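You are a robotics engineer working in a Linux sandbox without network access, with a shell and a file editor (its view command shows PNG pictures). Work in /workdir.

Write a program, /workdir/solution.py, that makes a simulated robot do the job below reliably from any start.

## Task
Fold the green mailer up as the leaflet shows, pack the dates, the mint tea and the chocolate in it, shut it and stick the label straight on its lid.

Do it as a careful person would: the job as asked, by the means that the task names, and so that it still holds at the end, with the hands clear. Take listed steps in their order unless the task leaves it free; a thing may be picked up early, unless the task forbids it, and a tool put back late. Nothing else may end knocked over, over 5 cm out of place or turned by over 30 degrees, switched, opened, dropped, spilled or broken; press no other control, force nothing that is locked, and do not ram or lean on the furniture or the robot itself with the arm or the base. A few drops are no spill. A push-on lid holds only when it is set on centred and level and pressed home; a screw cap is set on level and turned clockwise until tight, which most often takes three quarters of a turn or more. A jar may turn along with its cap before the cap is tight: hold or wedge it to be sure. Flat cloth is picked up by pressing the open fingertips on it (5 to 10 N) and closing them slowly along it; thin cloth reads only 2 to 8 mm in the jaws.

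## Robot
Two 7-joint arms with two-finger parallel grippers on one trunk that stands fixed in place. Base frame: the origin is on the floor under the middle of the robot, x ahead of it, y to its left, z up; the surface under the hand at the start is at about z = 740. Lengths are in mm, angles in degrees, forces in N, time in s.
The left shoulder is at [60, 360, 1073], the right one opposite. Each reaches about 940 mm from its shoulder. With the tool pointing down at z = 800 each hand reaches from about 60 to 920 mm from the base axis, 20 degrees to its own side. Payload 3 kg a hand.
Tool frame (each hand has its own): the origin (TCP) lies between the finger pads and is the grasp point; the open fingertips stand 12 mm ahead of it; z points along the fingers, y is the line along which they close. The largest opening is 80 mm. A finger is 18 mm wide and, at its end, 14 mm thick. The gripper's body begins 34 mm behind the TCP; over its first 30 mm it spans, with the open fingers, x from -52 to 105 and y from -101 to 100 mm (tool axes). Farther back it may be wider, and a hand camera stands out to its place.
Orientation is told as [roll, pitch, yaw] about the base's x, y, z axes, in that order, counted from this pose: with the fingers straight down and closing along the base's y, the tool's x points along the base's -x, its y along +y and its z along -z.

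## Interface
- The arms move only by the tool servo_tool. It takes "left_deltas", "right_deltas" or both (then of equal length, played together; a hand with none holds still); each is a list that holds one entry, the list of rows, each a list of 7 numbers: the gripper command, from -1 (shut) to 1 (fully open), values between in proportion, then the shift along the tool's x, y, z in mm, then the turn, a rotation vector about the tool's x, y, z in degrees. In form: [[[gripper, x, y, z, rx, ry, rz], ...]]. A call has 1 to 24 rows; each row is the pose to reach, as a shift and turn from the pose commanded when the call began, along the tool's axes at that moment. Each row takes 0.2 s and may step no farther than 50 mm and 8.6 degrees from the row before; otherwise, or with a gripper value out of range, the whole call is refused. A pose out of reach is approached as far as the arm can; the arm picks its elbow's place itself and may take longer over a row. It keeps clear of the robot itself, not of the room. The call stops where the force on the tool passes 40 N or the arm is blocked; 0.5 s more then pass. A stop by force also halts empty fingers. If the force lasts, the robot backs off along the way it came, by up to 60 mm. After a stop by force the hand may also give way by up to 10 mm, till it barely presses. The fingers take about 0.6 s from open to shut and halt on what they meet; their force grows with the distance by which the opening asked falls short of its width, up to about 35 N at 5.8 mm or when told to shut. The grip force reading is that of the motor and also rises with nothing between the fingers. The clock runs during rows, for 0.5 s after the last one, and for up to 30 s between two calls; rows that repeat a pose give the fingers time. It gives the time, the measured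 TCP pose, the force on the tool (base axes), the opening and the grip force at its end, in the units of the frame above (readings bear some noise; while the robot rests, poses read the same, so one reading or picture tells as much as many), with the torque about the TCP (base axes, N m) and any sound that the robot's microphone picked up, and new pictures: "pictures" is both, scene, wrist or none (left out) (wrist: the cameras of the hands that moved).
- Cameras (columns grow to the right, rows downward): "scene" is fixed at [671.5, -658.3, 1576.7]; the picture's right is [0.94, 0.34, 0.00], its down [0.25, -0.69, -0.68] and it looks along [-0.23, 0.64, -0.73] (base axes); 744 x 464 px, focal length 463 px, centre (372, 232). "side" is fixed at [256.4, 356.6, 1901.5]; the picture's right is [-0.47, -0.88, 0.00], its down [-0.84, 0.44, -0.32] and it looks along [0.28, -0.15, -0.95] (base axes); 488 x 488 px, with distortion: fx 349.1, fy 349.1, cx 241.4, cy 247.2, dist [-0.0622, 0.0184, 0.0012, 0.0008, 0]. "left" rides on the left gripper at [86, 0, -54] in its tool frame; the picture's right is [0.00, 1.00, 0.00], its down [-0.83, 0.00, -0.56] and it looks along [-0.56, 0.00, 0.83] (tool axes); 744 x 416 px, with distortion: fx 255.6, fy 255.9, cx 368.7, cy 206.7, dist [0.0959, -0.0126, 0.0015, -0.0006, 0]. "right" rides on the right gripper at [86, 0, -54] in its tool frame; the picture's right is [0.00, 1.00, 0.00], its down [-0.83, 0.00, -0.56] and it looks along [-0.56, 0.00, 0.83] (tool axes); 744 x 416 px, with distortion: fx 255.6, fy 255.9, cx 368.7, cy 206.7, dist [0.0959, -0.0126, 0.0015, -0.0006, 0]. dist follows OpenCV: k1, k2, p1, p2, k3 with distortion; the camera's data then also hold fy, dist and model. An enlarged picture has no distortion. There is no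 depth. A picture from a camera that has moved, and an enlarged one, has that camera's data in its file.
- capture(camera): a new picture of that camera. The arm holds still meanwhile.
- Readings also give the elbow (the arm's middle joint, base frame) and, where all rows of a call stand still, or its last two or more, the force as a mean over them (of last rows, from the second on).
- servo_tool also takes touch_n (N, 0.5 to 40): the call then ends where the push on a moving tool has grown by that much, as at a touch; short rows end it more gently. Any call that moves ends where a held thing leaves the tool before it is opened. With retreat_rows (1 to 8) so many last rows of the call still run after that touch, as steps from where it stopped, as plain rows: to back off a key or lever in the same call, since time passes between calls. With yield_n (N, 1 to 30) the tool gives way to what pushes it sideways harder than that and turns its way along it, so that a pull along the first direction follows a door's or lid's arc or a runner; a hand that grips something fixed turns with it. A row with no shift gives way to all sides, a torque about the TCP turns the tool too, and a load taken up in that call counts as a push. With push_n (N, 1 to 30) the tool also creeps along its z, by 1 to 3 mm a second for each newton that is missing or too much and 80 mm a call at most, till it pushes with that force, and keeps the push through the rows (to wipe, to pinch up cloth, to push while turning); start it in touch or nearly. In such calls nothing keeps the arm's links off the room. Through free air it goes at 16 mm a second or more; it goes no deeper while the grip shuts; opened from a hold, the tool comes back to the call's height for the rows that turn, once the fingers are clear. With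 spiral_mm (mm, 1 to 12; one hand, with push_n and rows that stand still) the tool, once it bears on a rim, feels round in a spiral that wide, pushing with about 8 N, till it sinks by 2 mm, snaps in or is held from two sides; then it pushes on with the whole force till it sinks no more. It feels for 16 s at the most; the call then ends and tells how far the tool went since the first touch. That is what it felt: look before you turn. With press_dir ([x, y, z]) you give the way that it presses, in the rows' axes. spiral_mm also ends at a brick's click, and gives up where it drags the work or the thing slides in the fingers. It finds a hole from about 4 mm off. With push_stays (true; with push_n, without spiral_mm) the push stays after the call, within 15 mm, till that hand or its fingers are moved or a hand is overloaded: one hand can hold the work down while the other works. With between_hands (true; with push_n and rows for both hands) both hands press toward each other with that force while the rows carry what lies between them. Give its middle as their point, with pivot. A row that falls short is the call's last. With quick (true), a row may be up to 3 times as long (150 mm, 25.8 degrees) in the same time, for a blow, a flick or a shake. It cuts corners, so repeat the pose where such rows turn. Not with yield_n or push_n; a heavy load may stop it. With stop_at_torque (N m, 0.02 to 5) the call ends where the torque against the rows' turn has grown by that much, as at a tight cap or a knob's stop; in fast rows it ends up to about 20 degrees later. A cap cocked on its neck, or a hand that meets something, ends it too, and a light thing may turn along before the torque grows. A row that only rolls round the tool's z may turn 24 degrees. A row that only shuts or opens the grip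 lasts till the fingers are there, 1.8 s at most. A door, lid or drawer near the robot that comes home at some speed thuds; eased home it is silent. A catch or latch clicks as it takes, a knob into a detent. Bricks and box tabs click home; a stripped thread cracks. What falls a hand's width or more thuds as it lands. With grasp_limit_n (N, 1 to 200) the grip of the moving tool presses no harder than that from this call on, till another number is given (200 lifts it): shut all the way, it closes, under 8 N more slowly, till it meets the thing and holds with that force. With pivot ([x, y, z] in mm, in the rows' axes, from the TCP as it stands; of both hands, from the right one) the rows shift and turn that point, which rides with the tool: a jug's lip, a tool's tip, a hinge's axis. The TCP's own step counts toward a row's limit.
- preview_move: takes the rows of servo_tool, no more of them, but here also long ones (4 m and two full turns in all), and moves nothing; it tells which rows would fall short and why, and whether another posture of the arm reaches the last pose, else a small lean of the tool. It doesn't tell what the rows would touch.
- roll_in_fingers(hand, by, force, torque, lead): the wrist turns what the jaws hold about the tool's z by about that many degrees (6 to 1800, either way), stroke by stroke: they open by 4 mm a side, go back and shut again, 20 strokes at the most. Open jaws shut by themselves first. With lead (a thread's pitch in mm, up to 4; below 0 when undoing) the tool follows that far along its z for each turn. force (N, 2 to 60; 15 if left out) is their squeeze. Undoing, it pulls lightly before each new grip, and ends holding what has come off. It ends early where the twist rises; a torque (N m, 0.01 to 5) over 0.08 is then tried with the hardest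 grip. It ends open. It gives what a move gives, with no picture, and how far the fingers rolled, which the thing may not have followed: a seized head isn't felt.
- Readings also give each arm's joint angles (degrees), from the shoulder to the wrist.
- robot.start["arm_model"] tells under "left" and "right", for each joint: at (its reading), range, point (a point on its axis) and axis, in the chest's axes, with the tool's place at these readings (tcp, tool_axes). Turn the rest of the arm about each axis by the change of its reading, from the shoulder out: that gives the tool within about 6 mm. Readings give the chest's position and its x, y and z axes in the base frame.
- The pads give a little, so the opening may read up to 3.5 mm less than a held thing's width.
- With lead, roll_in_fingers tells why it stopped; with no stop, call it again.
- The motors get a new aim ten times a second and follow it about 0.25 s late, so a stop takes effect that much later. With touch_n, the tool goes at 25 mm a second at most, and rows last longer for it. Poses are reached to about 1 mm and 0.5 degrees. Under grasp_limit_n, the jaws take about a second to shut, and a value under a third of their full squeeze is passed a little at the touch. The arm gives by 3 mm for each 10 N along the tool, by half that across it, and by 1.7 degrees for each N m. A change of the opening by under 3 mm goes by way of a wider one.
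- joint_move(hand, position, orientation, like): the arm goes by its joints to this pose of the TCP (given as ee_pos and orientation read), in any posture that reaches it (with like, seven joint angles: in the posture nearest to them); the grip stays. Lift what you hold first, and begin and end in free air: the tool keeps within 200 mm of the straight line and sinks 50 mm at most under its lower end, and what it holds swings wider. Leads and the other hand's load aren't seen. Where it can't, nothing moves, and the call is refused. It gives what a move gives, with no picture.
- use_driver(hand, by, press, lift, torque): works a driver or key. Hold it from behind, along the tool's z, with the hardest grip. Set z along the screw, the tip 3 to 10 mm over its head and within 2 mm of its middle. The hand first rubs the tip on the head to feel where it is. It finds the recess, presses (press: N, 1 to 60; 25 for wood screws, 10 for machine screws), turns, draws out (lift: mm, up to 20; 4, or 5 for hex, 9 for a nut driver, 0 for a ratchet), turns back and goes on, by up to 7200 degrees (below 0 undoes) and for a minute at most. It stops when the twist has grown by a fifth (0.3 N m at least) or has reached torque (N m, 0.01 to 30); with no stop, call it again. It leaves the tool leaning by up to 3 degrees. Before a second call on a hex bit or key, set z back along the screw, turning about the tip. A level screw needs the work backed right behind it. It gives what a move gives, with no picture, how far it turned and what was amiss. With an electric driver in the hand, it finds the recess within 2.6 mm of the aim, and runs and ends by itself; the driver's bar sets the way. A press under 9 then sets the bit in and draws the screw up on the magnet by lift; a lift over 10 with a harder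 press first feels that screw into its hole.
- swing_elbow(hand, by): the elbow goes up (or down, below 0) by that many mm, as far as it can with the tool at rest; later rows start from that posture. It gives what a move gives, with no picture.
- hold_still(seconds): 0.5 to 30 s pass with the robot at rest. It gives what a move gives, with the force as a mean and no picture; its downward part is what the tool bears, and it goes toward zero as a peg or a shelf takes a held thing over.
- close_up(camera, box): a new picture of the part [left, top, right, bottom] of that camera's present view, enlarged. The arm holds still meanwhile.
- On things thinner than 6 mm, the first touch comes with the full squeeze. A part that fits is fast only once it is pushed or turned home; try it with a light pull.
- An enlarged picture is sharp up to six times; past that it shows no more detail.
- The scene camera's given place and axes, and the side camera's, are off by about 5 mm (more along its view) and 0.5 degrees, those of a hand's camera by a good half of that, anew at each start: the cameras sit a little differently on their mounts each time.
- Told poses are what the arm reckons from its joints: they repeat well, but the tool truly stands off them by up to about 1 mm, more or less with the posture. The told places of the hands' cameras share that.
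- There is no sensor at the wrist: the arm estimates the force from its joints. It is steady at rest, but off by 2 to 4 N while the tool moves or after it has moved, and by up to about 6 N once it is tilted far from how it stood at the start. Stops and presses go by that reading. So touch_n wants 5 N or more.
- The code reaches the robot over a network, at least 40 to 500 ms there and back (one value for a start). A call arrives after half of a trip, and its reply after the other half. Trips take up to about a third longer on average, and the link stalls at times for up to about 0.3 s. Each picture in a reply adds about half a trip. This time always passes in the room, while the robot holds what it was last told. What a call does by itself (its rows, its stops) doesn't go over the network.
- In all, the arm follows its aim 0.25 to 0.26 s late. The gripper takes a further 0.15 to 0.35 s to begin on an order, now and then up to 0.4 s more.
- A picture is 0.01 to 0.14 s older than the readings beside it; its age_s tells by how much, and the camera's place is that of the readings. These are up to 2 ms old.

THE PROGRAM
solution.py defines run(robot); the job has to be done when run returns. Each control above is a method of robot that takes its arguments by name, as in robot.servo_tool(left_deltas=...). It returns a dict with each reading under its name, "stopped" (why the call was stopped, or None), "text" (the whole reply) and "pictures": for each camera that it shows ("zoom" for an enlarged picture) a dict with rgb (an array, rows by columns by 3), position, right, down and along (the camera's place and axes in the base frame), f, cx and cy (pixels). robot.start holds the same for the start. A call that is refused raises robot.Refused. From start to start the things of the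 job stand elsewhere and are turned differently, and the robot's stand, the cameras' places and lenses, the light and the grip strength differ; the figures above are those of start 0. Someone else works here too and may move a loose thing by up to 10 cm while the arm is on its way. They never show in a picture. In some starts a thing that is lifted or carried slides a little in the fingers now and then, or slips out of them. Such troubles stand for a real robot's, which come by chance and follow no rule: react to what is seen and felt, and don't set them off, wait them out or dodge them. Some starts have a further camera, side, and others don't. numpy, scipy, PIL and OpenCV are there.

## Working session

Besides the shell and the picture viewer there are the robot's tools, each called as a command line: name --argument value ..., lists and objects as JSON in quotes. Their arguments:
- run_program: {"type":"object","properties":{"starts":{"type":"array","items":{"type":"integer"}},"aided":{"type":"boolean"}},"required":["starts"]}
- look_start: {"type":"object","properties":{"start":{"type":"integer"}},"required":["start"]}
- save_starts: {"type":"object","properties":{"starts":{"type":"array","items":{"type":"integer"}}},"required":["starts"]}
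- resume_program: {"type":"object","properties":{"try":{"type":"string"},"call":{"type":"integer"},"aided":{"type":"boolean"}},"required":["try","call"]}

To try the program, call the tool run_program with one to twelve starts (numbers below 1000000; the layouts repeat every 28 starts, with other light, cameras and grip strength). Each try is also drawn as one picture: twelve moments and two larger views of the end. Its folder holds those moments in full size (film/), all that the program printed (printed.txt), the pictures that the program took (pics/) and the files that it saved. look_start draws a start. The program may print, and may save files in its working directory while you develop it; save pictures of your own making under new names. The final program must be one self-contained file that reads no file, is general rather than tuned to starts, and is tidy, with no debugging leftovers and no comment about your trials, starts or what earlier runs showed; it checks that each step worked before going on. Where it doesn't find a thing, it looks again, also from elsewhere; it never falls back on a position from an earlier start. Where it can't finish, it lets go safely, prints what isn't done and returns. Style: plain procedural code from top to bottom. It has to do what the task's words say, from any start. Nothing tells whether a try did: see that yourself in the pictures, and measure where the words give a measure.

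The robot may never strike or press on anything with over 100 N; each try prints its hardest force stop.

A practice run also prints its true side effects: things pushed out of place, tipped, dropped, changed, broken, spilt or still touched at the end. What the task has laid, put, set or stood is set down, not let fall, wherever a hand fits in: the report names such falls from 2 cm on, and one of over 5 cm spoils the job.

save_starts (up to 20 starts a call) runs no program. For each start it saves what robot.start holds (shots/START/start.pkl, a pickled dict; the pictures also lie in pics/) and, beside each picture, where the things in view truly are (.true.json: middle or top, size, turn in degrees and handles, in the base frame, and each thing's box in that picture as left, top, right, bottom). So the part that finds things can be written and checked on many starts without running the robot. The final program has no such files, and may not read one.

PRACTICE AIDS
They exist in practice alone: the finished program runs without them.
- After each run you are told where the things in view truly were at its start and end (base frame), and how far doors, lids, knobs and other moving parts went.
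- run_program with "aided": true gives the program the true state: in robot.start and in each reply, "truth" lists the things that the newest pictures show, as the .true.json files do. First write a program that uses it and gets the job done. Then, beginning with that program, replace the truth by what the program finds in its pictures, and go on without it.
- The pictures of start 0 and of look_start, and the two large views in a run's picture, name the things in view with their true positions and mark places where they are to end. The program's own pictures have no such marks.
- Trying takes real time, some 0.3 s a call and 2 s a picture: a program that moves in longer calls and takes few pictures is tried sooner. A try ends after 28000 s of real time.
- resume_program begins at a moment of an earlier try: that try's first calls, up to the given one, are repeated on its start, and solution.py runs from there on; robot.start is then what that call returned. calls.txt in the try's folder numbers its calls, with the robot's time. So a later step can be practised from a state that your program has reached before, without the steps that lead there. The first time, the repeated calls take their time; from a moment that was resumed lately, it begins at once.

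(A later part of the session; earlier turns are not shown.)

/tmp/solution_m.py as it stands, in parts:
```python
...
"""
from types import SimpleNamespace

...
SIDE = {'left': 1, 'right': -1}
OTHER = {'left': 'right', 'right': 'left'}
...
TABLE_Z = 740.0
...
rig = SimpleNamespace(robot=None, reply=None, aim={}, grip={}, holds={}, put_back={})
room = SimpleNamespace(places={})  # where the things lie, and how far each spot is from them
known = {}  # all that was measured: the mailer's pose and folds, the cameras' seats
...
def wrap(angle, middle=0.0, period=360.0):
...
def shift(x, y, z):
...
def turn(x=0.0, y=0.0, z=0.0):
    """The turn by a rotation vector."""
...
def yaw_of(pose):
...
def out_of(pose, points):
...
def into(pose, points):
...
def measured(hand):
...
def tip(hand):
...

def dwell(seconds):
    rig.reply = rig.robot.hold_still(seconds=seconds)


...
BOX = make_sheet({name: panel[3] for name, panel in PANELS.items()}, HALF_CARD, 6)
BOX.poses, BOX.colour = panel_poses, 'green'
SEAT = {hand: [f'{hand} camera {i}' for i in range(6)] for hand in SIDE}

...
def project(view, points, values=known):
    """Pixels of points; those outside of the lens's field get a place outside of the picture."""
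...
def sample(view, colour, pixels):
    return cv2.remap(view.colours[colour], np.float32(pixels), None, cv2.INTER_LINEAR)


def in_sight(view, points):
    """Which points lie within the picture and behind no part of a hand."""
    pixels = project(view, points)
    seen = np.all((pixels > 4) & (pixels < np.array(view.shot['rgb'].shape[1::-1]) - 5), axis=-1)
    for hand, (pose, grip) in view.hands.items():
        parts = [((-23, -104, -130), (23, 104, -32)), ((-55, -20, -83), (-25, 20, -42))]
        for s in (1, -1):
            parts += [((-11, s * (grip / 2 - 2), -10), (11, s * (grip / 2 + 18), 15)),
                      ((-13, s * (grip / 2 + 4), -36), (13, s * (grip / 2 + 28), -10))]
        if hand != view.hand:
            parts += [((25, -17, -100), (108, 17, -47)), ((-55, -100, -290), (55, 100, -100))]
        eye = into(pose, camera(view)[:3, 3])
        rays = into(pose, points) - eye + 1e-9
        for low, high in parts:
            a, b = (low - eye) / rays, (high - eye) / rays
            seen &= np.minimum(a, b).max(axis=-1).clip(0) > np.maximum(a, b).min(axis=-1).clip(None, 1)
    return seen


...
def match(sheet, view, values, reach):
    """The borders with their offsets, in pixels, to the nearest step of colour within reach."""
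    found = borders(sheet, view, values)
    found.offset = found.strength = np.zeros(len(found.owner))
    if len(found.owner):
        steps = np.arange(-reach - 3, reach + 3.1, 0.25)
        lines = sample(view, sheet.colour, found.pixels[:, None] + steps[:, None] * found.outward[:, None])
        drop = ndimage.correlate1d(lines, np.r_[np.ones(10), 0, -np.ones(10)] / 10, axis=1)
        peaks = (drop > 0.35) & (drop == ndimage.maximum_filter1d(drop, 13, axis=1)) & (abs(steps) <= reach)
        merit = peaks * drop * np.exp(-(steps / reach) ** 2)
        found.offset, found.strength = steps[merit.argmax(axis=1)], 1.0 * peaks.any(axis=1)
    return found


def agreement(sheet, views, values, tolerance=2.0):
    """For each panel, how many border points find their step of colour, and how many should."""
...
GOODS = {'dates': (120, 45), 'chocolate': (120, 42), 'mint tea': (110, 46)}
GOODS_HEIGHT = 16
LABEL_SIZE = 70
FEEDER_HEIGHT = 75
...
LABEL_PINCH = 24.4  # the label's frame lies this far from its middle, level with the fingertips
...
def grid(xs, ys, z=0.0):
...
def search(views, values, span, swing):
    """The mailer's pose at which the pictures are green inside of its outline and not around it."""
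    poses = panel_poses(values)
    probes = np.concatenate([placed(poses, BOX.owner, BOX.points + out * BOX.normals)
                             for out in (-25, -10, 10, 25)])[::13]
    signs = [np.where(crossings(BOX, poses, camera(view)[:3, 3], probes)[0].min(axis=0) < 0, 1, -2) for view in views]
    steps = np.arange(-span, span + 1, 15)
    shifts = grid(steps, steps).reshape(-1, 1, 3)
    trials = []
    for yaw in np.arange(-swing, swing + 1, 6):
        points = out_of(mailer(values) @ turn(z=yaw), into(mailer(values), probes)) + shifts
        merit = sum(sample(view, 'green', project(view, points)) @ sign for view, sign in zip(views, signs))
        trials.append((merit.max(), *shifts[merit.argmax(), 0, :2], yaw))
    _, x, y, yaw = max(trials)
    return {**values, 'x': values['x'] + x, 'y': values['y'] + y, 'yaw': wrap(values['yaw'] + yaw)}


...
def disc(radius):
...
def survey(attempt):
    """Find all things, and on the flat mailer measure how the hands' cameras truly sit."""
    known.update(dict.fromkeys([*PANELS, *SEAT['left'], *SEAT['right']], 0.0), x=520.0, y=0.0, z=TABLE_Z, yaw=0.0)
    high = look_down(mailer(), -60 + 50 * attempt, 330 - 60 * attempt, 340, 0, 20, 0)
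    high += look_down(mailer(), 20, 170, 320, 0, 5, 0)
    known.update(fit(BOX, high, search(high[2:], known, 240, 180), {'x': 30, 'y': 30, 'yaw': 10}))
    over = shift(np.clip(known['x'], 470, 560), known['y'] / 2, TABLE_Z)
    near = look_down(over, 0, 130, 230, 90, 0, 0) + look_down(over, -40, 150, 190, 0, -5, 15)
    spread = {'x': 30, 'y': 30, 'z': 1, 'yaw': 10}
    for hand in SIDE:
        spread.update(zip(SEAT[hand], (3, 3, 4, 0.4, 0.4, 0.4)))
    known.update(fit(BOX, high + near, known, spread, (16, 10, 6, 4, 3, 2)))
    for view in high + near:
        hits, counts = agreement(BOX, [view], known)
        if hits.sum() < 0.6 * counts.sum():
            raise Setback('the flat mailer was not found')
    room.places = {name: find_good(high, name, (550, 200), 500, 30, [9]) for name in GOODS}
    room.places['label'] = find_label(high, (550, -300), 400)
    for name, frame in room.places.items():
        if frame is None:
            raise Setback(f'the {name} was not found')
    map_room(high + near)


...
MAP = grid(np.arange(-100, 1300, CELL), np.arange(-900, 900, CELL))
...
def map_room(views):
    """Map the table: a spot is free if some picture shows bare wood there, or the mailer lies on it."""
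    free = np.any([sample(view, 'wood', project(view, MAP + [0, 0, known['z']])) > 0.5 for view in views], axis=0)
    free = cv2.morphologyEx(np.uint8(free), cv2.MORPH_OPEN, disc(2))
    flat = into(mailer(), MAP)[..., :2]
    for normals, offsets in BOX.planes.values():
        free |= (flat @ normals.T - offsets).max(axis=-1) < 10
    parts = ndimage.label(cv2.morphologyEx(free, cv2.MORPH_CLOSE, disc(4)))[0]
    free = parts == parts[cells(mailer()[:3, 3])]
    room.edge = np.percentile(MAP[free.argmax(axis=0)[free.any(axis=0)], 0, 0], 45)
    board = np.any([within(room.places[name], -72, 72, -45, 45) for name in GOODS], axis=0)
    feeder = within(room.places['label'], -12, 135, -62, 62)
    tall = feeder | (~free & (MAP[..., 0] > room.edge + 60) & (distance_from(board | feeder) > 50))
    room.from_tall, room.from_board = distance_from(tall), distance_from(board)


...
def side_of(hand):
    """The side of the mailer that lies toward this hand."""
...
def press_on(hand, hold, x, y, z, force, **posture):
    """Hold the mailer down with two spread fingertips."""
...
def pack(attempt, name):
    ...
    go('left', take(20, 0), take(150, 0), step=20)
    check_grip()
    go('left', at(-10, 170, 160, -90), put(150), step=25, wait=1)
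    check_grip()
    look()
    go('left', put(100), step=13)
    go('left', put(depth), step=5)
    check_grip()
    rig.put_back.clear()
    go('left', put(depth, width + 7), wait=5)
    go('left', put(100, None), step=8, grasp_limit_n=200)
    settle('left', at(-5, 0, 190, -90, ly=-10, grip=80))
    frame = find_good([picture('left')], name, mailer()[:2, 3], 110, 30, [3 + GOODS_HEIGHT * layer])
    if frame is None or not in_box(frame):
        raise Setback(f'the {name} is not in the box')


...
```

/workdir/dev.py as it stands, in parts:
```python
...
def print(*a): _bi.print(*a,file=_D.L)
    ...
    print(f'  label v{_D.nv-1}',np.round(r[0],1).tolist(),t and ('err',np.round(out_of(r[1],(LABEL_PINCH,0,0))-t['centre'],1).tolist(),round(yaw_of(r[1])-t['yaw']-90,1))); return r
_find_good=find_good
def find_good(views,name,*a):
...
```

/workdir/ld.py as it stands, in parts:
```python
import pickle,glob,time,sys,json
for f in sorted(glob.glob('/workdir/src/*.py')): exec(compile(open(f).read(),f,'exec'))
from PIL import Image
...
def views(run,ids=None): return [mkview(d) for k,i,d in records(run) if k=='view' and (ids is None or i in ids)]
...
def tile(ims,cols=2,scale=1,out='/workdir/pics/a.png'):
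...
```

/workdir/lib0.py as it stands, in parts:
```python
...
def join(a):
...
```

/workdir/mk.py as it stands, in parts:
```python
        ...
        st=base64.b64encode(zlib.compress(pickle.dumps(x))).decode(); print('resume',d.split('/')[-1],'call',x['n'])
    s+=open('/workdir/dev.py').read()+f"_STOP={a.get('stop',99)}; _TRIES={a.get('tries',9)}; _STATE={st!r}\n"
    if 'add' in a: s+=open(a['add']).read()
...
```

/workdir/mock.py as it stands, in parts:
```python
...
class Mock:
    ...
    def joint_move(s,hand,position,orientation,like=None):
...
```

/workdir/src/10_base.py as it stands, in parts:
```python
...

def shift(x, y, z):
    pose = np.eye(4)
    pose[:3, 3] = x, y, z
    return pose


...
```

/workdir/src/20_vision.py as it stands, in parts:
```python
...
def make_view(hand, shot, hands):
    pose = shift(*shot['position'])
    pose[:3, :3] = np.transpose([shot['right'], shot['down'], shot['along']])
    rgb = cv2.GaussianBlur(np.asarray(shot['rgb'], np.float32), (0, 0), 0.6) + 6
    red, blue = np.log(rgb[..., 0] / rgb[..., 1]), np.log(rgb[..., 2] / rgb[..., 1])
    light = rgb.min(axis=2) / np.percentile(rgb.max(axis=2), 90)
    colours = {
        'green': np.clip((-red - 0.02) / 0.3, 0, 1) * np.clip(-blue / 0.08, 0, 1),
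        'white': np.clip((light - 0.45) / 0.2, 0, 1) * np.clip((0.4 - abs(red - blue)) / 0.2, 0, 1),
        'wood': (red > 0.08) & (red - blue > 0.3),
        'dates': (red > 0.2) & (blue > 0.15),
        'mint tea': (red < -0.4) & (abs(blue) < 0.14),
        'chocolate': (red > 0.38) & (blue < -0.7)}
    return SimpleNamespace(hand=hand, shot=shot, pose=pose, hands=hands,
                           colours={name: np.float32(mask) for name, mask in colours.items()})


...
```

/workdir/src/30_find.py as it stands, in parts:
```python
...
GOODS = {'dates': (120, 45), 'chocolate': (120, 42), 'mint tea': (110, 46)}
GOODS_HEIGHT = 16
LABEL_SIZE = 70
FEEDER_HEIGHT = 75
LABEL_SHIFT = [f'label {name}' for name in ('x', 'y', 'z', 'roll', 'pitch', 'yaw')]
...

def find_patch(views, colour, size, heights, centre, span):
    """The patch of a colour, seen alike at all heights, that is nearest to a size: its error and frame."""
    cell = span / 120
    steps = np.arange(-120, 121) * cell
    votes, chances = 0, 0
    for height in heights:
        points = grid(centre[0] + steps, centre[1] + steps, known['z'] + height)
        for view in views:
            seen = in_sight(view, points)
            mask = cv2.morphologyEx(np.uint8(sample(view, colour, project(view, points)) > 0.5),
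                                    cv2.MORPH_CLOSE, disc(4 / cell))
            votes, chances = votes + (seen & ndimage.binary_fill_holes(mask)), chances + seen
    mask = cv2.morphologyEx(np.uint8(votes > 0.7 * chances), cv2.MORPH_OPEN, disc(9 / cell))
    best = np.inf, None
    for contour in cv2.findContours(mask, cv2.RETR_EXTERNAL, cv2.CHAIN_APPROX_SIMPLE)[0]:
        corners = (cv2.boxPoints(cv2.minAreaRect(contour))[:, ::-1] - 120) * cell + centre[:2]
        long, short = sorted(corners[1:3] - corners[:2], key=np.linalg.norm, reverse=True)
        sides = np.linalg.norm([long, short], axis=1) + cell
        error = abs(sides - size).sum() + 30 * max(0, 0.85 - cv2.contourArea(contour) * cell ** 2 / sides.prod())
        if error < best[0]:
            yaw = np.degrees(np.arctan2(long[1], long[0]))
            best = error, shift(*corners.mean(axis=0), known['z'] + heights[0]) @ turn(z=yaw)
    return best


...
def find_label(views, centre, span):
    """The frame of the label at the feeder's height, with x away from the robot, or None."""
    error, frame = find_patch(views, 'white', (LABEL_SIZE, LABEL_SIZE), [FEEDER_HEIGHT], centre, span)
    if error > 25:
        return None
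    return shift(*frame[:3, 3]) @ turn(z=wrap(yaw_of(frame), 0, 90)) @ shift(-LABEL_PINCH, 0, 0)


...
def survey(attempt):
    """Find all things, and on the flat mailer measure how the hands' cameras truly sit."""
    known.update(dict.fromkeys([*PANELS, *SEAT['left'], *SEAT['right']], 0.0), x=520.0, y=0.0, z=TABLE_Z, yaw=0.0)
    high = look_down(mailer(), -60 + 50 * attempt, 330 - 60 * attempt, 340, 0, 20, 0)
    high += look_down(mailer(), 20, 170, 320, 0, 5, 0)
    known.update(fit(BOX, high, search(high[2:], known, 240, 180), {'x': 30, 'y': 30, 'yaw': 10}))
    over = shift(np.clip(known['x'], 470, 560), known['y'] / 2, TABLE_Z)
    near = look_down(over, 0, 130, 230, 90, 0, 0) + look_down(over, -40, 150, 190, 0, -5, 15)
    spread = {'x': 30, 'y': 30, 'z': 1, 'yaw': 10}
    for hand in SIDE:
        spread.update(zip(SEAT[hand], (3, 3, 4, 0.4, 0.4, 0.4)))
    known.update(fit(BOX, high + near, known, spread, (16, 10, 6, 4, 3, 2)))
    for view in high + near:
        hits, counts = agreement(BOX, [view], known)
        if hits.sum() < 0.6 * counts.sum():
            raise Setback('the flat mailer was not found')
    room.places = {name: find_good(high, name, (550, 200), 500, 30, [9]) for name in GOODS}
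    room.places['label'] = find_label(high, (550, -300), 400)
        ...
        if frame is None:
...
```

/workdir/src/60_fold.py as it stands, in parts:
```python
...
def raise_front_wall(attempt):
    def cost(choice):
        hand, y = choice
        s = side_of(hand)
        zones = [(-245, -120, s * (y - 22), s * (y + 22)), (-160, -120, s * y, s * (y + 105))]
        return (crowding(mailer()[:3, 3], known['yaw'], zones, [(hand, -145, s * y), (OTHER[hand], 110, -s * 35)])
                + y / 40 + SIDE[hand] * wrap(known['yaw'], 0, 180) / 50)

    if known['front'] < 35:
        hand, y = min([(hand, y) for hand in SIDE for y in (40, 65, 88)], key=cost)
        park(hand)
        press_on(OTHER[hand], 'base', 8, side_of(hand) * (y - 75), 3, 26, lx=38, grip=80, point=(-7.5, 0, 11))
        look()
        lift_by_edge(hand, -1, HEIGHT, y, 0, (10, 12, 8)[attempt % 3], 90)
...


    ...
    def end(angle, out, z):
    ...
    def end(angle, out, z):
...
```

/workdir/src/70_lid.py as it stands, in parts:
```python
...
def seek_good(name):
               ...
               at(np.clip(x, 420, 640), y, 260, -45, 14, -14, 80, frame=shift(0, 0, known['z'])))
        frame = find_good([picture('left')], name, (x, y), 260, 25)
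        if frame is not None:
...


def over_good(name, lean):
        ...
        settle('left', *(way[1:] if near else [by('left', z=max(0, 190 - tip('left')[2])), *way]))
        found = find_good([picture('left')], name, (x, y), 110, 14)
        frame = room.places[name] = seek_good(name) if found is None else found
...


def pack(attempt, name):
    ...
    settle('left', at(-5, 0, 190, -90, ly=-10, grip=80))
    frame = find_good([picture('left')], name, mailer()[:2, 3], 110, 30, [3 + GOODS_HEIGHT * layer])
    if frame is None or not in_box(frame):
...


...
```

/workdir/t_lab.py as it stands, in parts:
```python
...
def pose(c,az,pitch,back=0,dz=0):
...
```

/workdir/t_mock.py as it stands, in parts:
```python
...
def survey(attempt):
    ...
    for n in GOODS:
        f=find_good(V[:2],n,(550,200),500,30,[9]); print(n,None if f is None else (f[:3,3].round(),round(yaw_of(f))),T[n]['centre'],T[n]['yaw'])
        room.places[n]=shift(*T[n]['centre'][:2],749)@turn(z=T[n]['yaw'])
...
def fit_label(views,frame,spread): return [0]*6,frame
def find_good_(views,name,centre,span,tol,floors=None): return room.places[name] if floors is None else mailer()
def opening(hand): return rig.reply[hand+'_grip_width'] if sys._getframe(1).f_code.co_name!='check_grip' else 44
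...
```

View /workdir/pics/a.png

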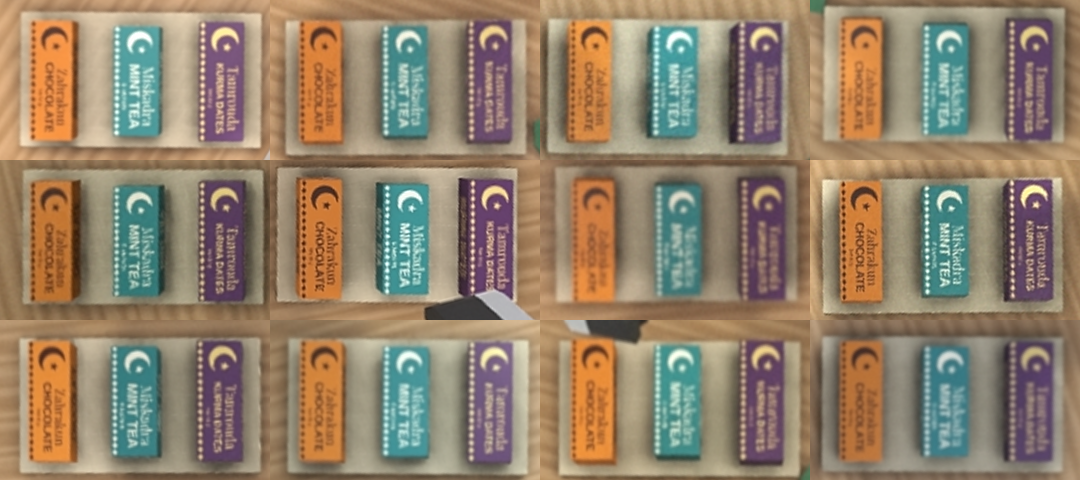

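```bash
cd /workdir && cat > ed.py <<'E'
import glob
def rep(a,b,n=1):
    hit=[f for f in sorted(glob.glob('/workdir/src/*.py'))+['/workdir/dev.py'] if a in open(f).read()]
    assert hit, 'NOT FOUND: '+a[:70]
    assert n!=1 or (len(hit)==1 and open(hit[0]).read().count(a)==1), 'MANY: '+a[:70]
    for f in hit: s=open(f).read(); open(f,'w').write(s.replace(a,b))
def fn(name,text):
    """replace a top-level function of src"""
    import re
    for f in sorted(glob.glob('/workdir/src/*.py')):
        s=open(f).read(); m=re.search(r'^def '+name+r'\(.*?(?=^\n\n\S|\Z)',s,re.S|re.M)
        if m:
            new=text.strip('\n')+'\n' if text.strip() else ''
            open(f,'w').write((s[:m.start()]+new+s[m.end():]+('\n' if m.end()==len(s) else '')).replace('\n\n\n\n\n','\n\n\n').replace('\n\n\n\n','\n\n\n')); return
    raise Exception('no '+name)
E
python3 - <<'E'
from ed import *
fn('find_patch','''
def find_patch(views, colour, size, heights, centre, span):
    """The rectangle of a size that shows a colour best at all heights: its merit and its frame."""
    cell = span / 100
    steps = np.arange(-100, 101) * cell
    votes, chances = 0, 1e-3
    for view in views:
        layers = [grid(centre[0] + steps, centre[1] + steps, known['z'] + height) for height in heights]
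        seen = in_sight(view, layers[-1]) / np.linalg.norm(layers[-1] - view.pose[:3, 3], axis=-1) ** 4 * 1e12
        votes += seen * np.min([sample(view, colour, project(view, points)) for points in layers], axis=0)
        chances += seen
    mask = cv2.morphologyEx(votes / chances, cv2.MORPH_CLOSE, disc(5 / cell))
    near = steps[abs(steps) < size[0] * 0.7 + 12]
    trials = []
    for yaw in range(0, 180, 2):
        outside = (abs(into(turn(z=yaw), grid(near, near))[..., :2]) - np.divide(size, 2)).max(axis=-1)
        inside = np.clip(0.5 - outside / cell, 0, 1)
        around = (outside < 12) - inside
        merit = cv2.filter2D(mask, -1, inside / inside.sum() - around / around.sum(), borderType=cv2.BORDER_REPLICATE)
        trials.append((merit.max(), *steps[list(np.unravel_index(merit.argmax(), merit.shape))], yaw))
    merit, x, y, yaw = max(trials)
    return merit, shift(centre[0] + x, centre[1] + y, known['z'] + heights[0]) @ turn(z=yaw)
''')
fn('find_good','''
def find_good(views, name, centre, span, floors=(0, BOARD_HEIGHT)):
    """The frame under the middle of a good, with x along it, or None."""
    merit, frame = max((find_patch(views, name, GOODS[name], (floor, floor + GOODS_HEIGHT), centre, span)
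                        for floor in floors), key=lambda trial: trial[0])
    return frame if merit > 0.45 else None
''')
rep("""    error, frame = find_patch(views, 'white', (LABEL_SIZE, LABEL_SIZE), [FEEDER_HEIGHT], centre, span)
    if error > 25:""","""    merit, frame = find_patch(views, 'white', (LABEL_SIZE, LABEL_SIZE), [FEEDER_HEIGHT], centre, span)
    if merit < 0.4:""")
rep("GOODS_HEIGHT = 16\n","GOODS_HEIGHT = 16\nBOARD_HEIGHT = 9\n")
rep("500, 30, [9])","500, [BOARD_HEIGHT])"); rep("(x, y), 260, 25)","(x, y), 260)"); rep("(x, y), 110, 14)","(x, y), 110)"); rep("110, 30, [3","110, [3")
rep("""        'dates': (red > 0.2) & (blue > 0.15),
        'mint tea': (red < -0.4) & (abs(blue) < 0.14),
        'chocolate': (red > 0.38) & (blue < -0.7)}""","""        'dates': ramp(red + blue, 0.1, 0.3) * ramp(red, 0.05, 0.15),
        'mint tea': ramp(-red, 0.1, 0.3) * ramp(blue, -0.18, -0.1) * ramp(blue, 0.18, 0.1),
        'chocolate': ramp(red - blue, 0.8, 1.0)}""")
rep("np.clip((-red - 0.02) / 0.3, 0, 1) * np.clip(-blue / 0.08, 0, 1)","ramp(-red, 0.02, 0.32) * ramp(-blue, 0, 0.08)")
rep("np.clip((light - 0.45) / 0.2, 0, 1) * np.clip((0.4 - abs(red - blue)) / 0.2, 0, 1)","ramp(light, 0.45, 0.65) * ramp(abs(red - blue), 0.4, 0.2)")
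rep("def shift(x, y, z):","def ramp(value, start, end):\n    return np.clip((value - start) / (end - start), 0, 1)\n\n\ndef shift(x, y, z):")
E
cat > t_sur.py <<'E'
from ld import *
import ld
fp=find_patch; M=[]
def f(*a): r=fp(*a); M.append(r[0]); return r
ld.find_patch=f; ims=[]
for i,o in [(i,0) for i in [0,1,2,3,4,5,6,7,8,9,21,24]]+[(6,8)]:
    V=views(f'060_start{i}',range(o,o+8)); it=iter([V[0:2],V[2:4],V[4:6],V[6:8]]); ld.look_down=lambda *a:next(it)
    T={}; [T.update(v.truth) for v in V]; t=time.time(); M.clear(); room.places={}
    try: survey(0); e=''
    except Setback as x: e=x,[f'{int(a.sum())}/{int(b.sum())}' for a,b in [agreement(BOX,[v],known) for v in V]]
    m=T['green mailer']
    s=' '.join(f'{n[:3]} {q:.2f} '+('' if F is None else '%.0f,%.0f,%.0f'%(*(out_of(F,(LABEL_PINCH*(n=="label"),0,0))-T[n]['centre'])[:2],wrap(yaw_of(F)-T[n]['yaw'],0,90))) for (n,F),q in zip(room.places.items(),M))
    print(i,np.round([known['x']-m['centre'][0],known['y']-m['centre'][1],known['z']-740,wrap(known['yaw']-m['yaw']-90)],1),s,e)
    if not e:
        im=np.dstack([(room.from_tall<0)*255,(room.from_board<0)*255,(MAP[...,0]>room.edge)*90]).astype(np.uint8)[::-1,::-1][40:220,30:330]; ims.append(im)
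        pickle.dump((dict(known),vars(room)),open(f'/tmp/room{i}.pkl','wb'))
tile(ims,4)
E
python3 t_sur.py
```

```text
0 [-0.2  0.4 -1.1  0.2] dat 0.75 -1,1,-1 cho 0.80 -2,5,-0 min 0.73 1,3,-1 lab 0.60 0,1,0 
1 [-0.4 -0.1 -0.7  0.4] dat 0.63 2,0,0 cho 0.85 -1,2,0 min 0.72 0,-2,0 lab 0.70 2,1,0 
2 [ 0.5 -0.7 -0.7 -0. ] dat 0.62 3,1,0 cho 0.80 1,-3,0 min 0.80 -1,-3,0 lab 0.63 1,-1,-1 
3 [ 0.6 -0.1 -0.6  0.3] dat 0.59 -1,5,1 cho 0.77 4,2,-1 min 0.78 1,3,-1 lab 0.62 0,-1,0 
4 [ 0.9  1.6 -0.4 -0.3] dat 0.65 -4,1,0 cho 0.82 3,3,0 min 0.78 -1,-1,0 lab 0.56 1,0,-1 
5 [-1.3  0.6 -0.6 -0.1] dat 0.71 3,2,1 cho 0.82 -3,2,-1 min 0.78 2,0,1 lab 0.65 0,-1,0 
6 [ 0.1  0.8 -0.4 -0.1] dat 0.60 1,7,-1 cho 0.79 1,0,1 min 0.65 1,6,1 lab 0.71 0,-2,0 
7 [ 1.1 -0.3 -0.4 -0.2] dat 0.62 1,-2,1 cho 0.81 -2,-2,1 min 0.80 0,1,1 lab 0.75 0,-1,-1 
8 [ 0.   1.2 -0.8 -0.1] dat 0.63 0,-2,-1 cho 0.82 -1,5,-1 min 0.74 -1,4,-1 lab 0.69 -1,-1,-1 
9 [ 0.   0.1 -0.5 -0.4] dat 0.59 -2,-2,-2 cho 0.78 -1,2,0 min 0.78 -4,3,0 lab 0.65 0,0,-2 
21 [ 0.  -1.6 -0.8 -0.4] dat 0.57 3,-5,0 cho 0.86 3,0,0 min 0.74 3,-3,0 lab 0.59 -1,1,2 
24 [ 0.6  0.  -0.2 -0.3] dat 0.60 3,-3,-2 cho 0.72 -2,-2,0 min 0.76 3,2,0 lab 0.68 1,-3,1 
6 [ 60.1   0.4  -0.3 -16.5]  (Setback('the flat mailer was not found'), ['28/255', '30/253', '20/198', '24/182', '34/242', '12/254', '29/235', '26/237'])
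```

View /workdir/pics/a.png

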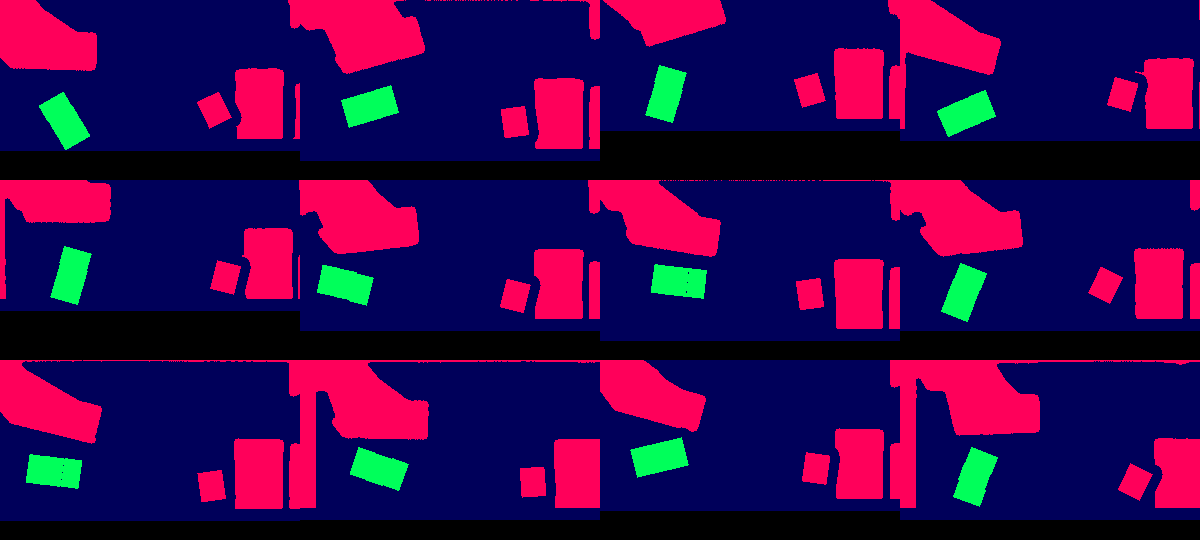

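```bash
cd /workdir && python3 - <<'E'
from ed import *
rep("None, cv2.INTER_LINEAR)","None, cv2.INTER_LINEAR, borderMode=cv2.BORDER_REPLICATE)")
rep("""def in_sight(view, points):
    \"\"\"Which points lie within the picture and behind no part of a hand.\"\"\"
    pixels = project(view, points)
    seen = np.all((pixels > 4) & (pixels < np.array(view.shot['rgb'].shape[1::-1]) - 5), axis=-1)
""","""def in_picture(view, pixels):
    return np.all((pixels > 4) & (pixels < np.array(view.shot['rgb'].shape[1::-1]) - 5), axis=-1)


def in_sight(view, points):
    \"\"\"Which points lie within the picture and behind no part of a hand.\"\"\"
    seen = in_picture(view, project(view, points))
""")
rep("""        merit = sum(sample(view, 'green', project(view, points)) @ sign for view, sign in zip(views, signs))
""","""        merit = 0
        for view, sign in zip(views, signs):
            pixels = project(view, points)
            merit += ((sample(view, 'green', pixels) - 0.3) * in_picture(view, pixels)) @ sign
""")
rep("< 0, 1, -2) for","< 0, 1, -1) for")
rep("search(high[2:], known","search(high, known")
rep("""    free = np.any([sample(view, 'wood', project(view, MAP + [0, 0, known['z']])) > 0.5 for view in views], axis=0)
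""","""    table = MAP + [0, 0, known['z']]
    free = np.any([in_sight(view, table) & (sample(view, 'wood', project(view, table)) > 0.5) for view in views], axis=0)
""")
rep("steps[merit.argmax(axis=1)], 1.0","steps[merit.argmax(axis=1)] + FRINGE, 1.0")
rep("SEAT = {","FRINGE = 0.25  # pixels of a border that the colour masks lose\nSEAT = {")
rep("""        press_on(OTHER[hand], 'base', 8, side_of(hand) * (y - 75), 3, 26, lx=38, grip=80, point=(-7.5, 0, 11))
""","""        s = side_of(hand)
        if s == SIDE[hand]:
            posture = {'lx': 38, 'point': (-7.5, 0, 11)}
        else:
            posture = {'yaw': 180 - s * 30, 'lx': 17.3, 'ly': -s * 10, 'point': (6.5, 0, 12)}
        press_on(OTHER[hand], 'base', 8, s * (y - 75), 3, 26, grip=80, **posture)
""")
rep("""                rig.put_back.clear()


def perform""","""                rig.put_back.clear()
                if tip(hand)[2] > 120:
                    unwind(hand)


def perform""")
rep("""def dwell(seconds):""","""def unwind(hand):
    \"\"\"Bring an arm whose wrist has wound up back to its plain posture, if there is a way.\"\"\"
    with suppress(rig.robot.Refused):
        rig.reply = rig.robot.joint_move(hand=hand, position=[480, SIDE[hand] * 360, TABLE_Z + 300],
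                                         orientation=[0, 0, 0], like=[0, -18, 0, 140, 0, 56, 0])
        rig.aim[hand] = measured(hand)


def dwell(seconds):""")
rep("from types import","from contextlib import suppress\nfrom types import")
E
sed -i 's/500,30,\[9\]/500,[9]/; s/span,tol,floors/span,floors/' t_mock.py
python3 t_sur.py | cut -c1-30; for i in 0 8 21; do python3 t_mock.py $i 3 2>&1 | cut -c1-210 | tail -n +8; done
```

```text
0 [-0.5  0.4 -1.   0.2] dat 0.
1 [-0.5 -0.  -0.7  0.4] dat 0.
2 [ 0.4 -0.9 -0.3 -0. ] dat 0.
3 [ 0.5 -0.1 -0.4  0.3] dat 0.
4 [ 0.6  1.7 -0.1 -0.2] dat 0.
5 [-1.3  0.7 -0.5 -0.1] dat 0.
6 [ 0.1  0.7 -0.4 -0.1] dat 0.
7 [ 1.  -0.2 -0.1 -0.2] dat 0.
8 [-0.4  1.2 -0.7 -0.1] dat 0.
9 [-0.   0.2 -0.5 -0.3] dat 0.
21 [-0.  -1.6 -0.7 -0.4] dat 0
24 [ 0.5  0.2 -0.  -0.3] dat 0
6 [-0.1  0.9 -0.4 -0.1] dat 0.
# raising the front wall 0
5 line [1347, 1334, 846, 819, 180, 175]  arms(28.8, 'body', 'blk', 18) {'l': [13, 65, 12, 63, -15, 51, -59]}
6 line [1347, 1334, 846, 820, 175]  arms(22.4, 'body', 'blk', 12) {'l': [13, 63, 11, 69, -15, 47, -58]}
7 line [1347, 1334, 846, 821, 175]  arms(10.0, 'body', 'body', 18) {'l': [11, 45, 13, 92, -15, 43, -54]}
8 line [1347, 1334, 846, 823, 175]  arms(15.3, 'body', 'body', 0) {'l': [12, 58, 13, 69, -15, 52, -59]}
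# laying the mailer out 38
plan walls [ 644.    0. -176.] -> [[410.  20.   0.]] 34 1.3
plan walls [470.  60. -72.] -> [[410.  20.   0.]] 13 0.8
plan walls [410.  20.   0.] -> [] 0 0.5
The mailer is folded, packed, shut and labelled.
calls 36 time 109
# raising the front wall 0
5 line [1347, 1334, 846, 819, 180, 175]  arms(28.2, 'blk', 'body', 18) {'r': [16, 54, 8, 85, -12, 41, -34]}
6 line [1347, 1334, 846, 820, 175]  arms(22.4, 'blk', 'body', 12) {'r': [17, 53, 8, 87, -13, 39, -32]}
7 line [1347, 1334, 846, 821, 175]  arms(10.0, 'body', 'body', 18) {'r': [18, 40, 11, 101, -13, 39, -27]}
8 line [1347, 1334, 846, 823, 175]  arms(15.3, 'body', 'body', 0) {'r': [15, 48, 10, 88, -13, 44, -33]}
# laying the mailer out 38
plan walls [606.  13. 154.] -> [[410.  40.  -5.]] 30 1.1
23 line [1347, 1334, 775, 697, 180, 175]  limit(2, 'left', 'j4') {'l': [6, -28, 25, 172, 46, 30, 10]}
plan walls [420.  30.  53.] -> [[410.  40.  -5.]] 10 0.7
24 line [1347, 1334, 772, 758, 180, 175]  limit(3, 'left', 'j4') {'l': [-9, -20, -5, 149, 21, 57, -26]}
plan walls [410.  40.  -5.] -> [] 0 0.5
The mailer is folded, packed, shut and labelled.
calls 34 time 107
# raising the front wall 0
5 line [1347, 1334, 846, 819, 180, 175]  arms(28.8, 'body', 'blk', 16) {'l': [1, 36, 6, 120, -12, 23, -37]}
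6 line [1347, 1334, 846, 820, 175]  arms(22.4, 'body', 'blk', 12) {'l': [1, 36, 6, 122, -14, 21, -34]}
7 line [1347, 1334, 846, 821, 175]  arms(10.0, 'body', 'body', 18) {'l': [2, 23, 10, 133, -13, 24, -30]}
8 line [1347, 1334, 846, 823, 175]  arms(15.3, 'body', 'body', 0) {'l': [-2, 30, 9, 122, -12, 27, -36]}
# laying the mailer out 37
plan walls [ 571.  132. -143.] -> [[430.  10.  -5.]] 26 1.1
20 line [1347, 1334, 774, 712, 175]  arms(22.2, 'tip-', 'body', 10) {'r': [29, 46, 34, 83, -28, 60, -127]}
21 line [1347, 1334, 774, 713, 697, 180, 175]  arms(33.5, 'tip-', 'body', 0) {'r': [27, -3, 22, 151, 17, 20, 23]}
plan walls [440. 130. -74.] -> [[430.  10.  -5.]] 12 0.8
plan walls [430.  10.  -5.] -> [] 0 0.5
The mailer is folded, packed, shut and labelled.
calls 34 time 104
```

```bash
cd /workdir && python3 - <<'E'
from ed import *
rep("'z': 1, 'yaw': 10}","'z': 0.5, 'yaw': 10}")
E
python3 mk.py tries=3
```

```text
(no output)
```

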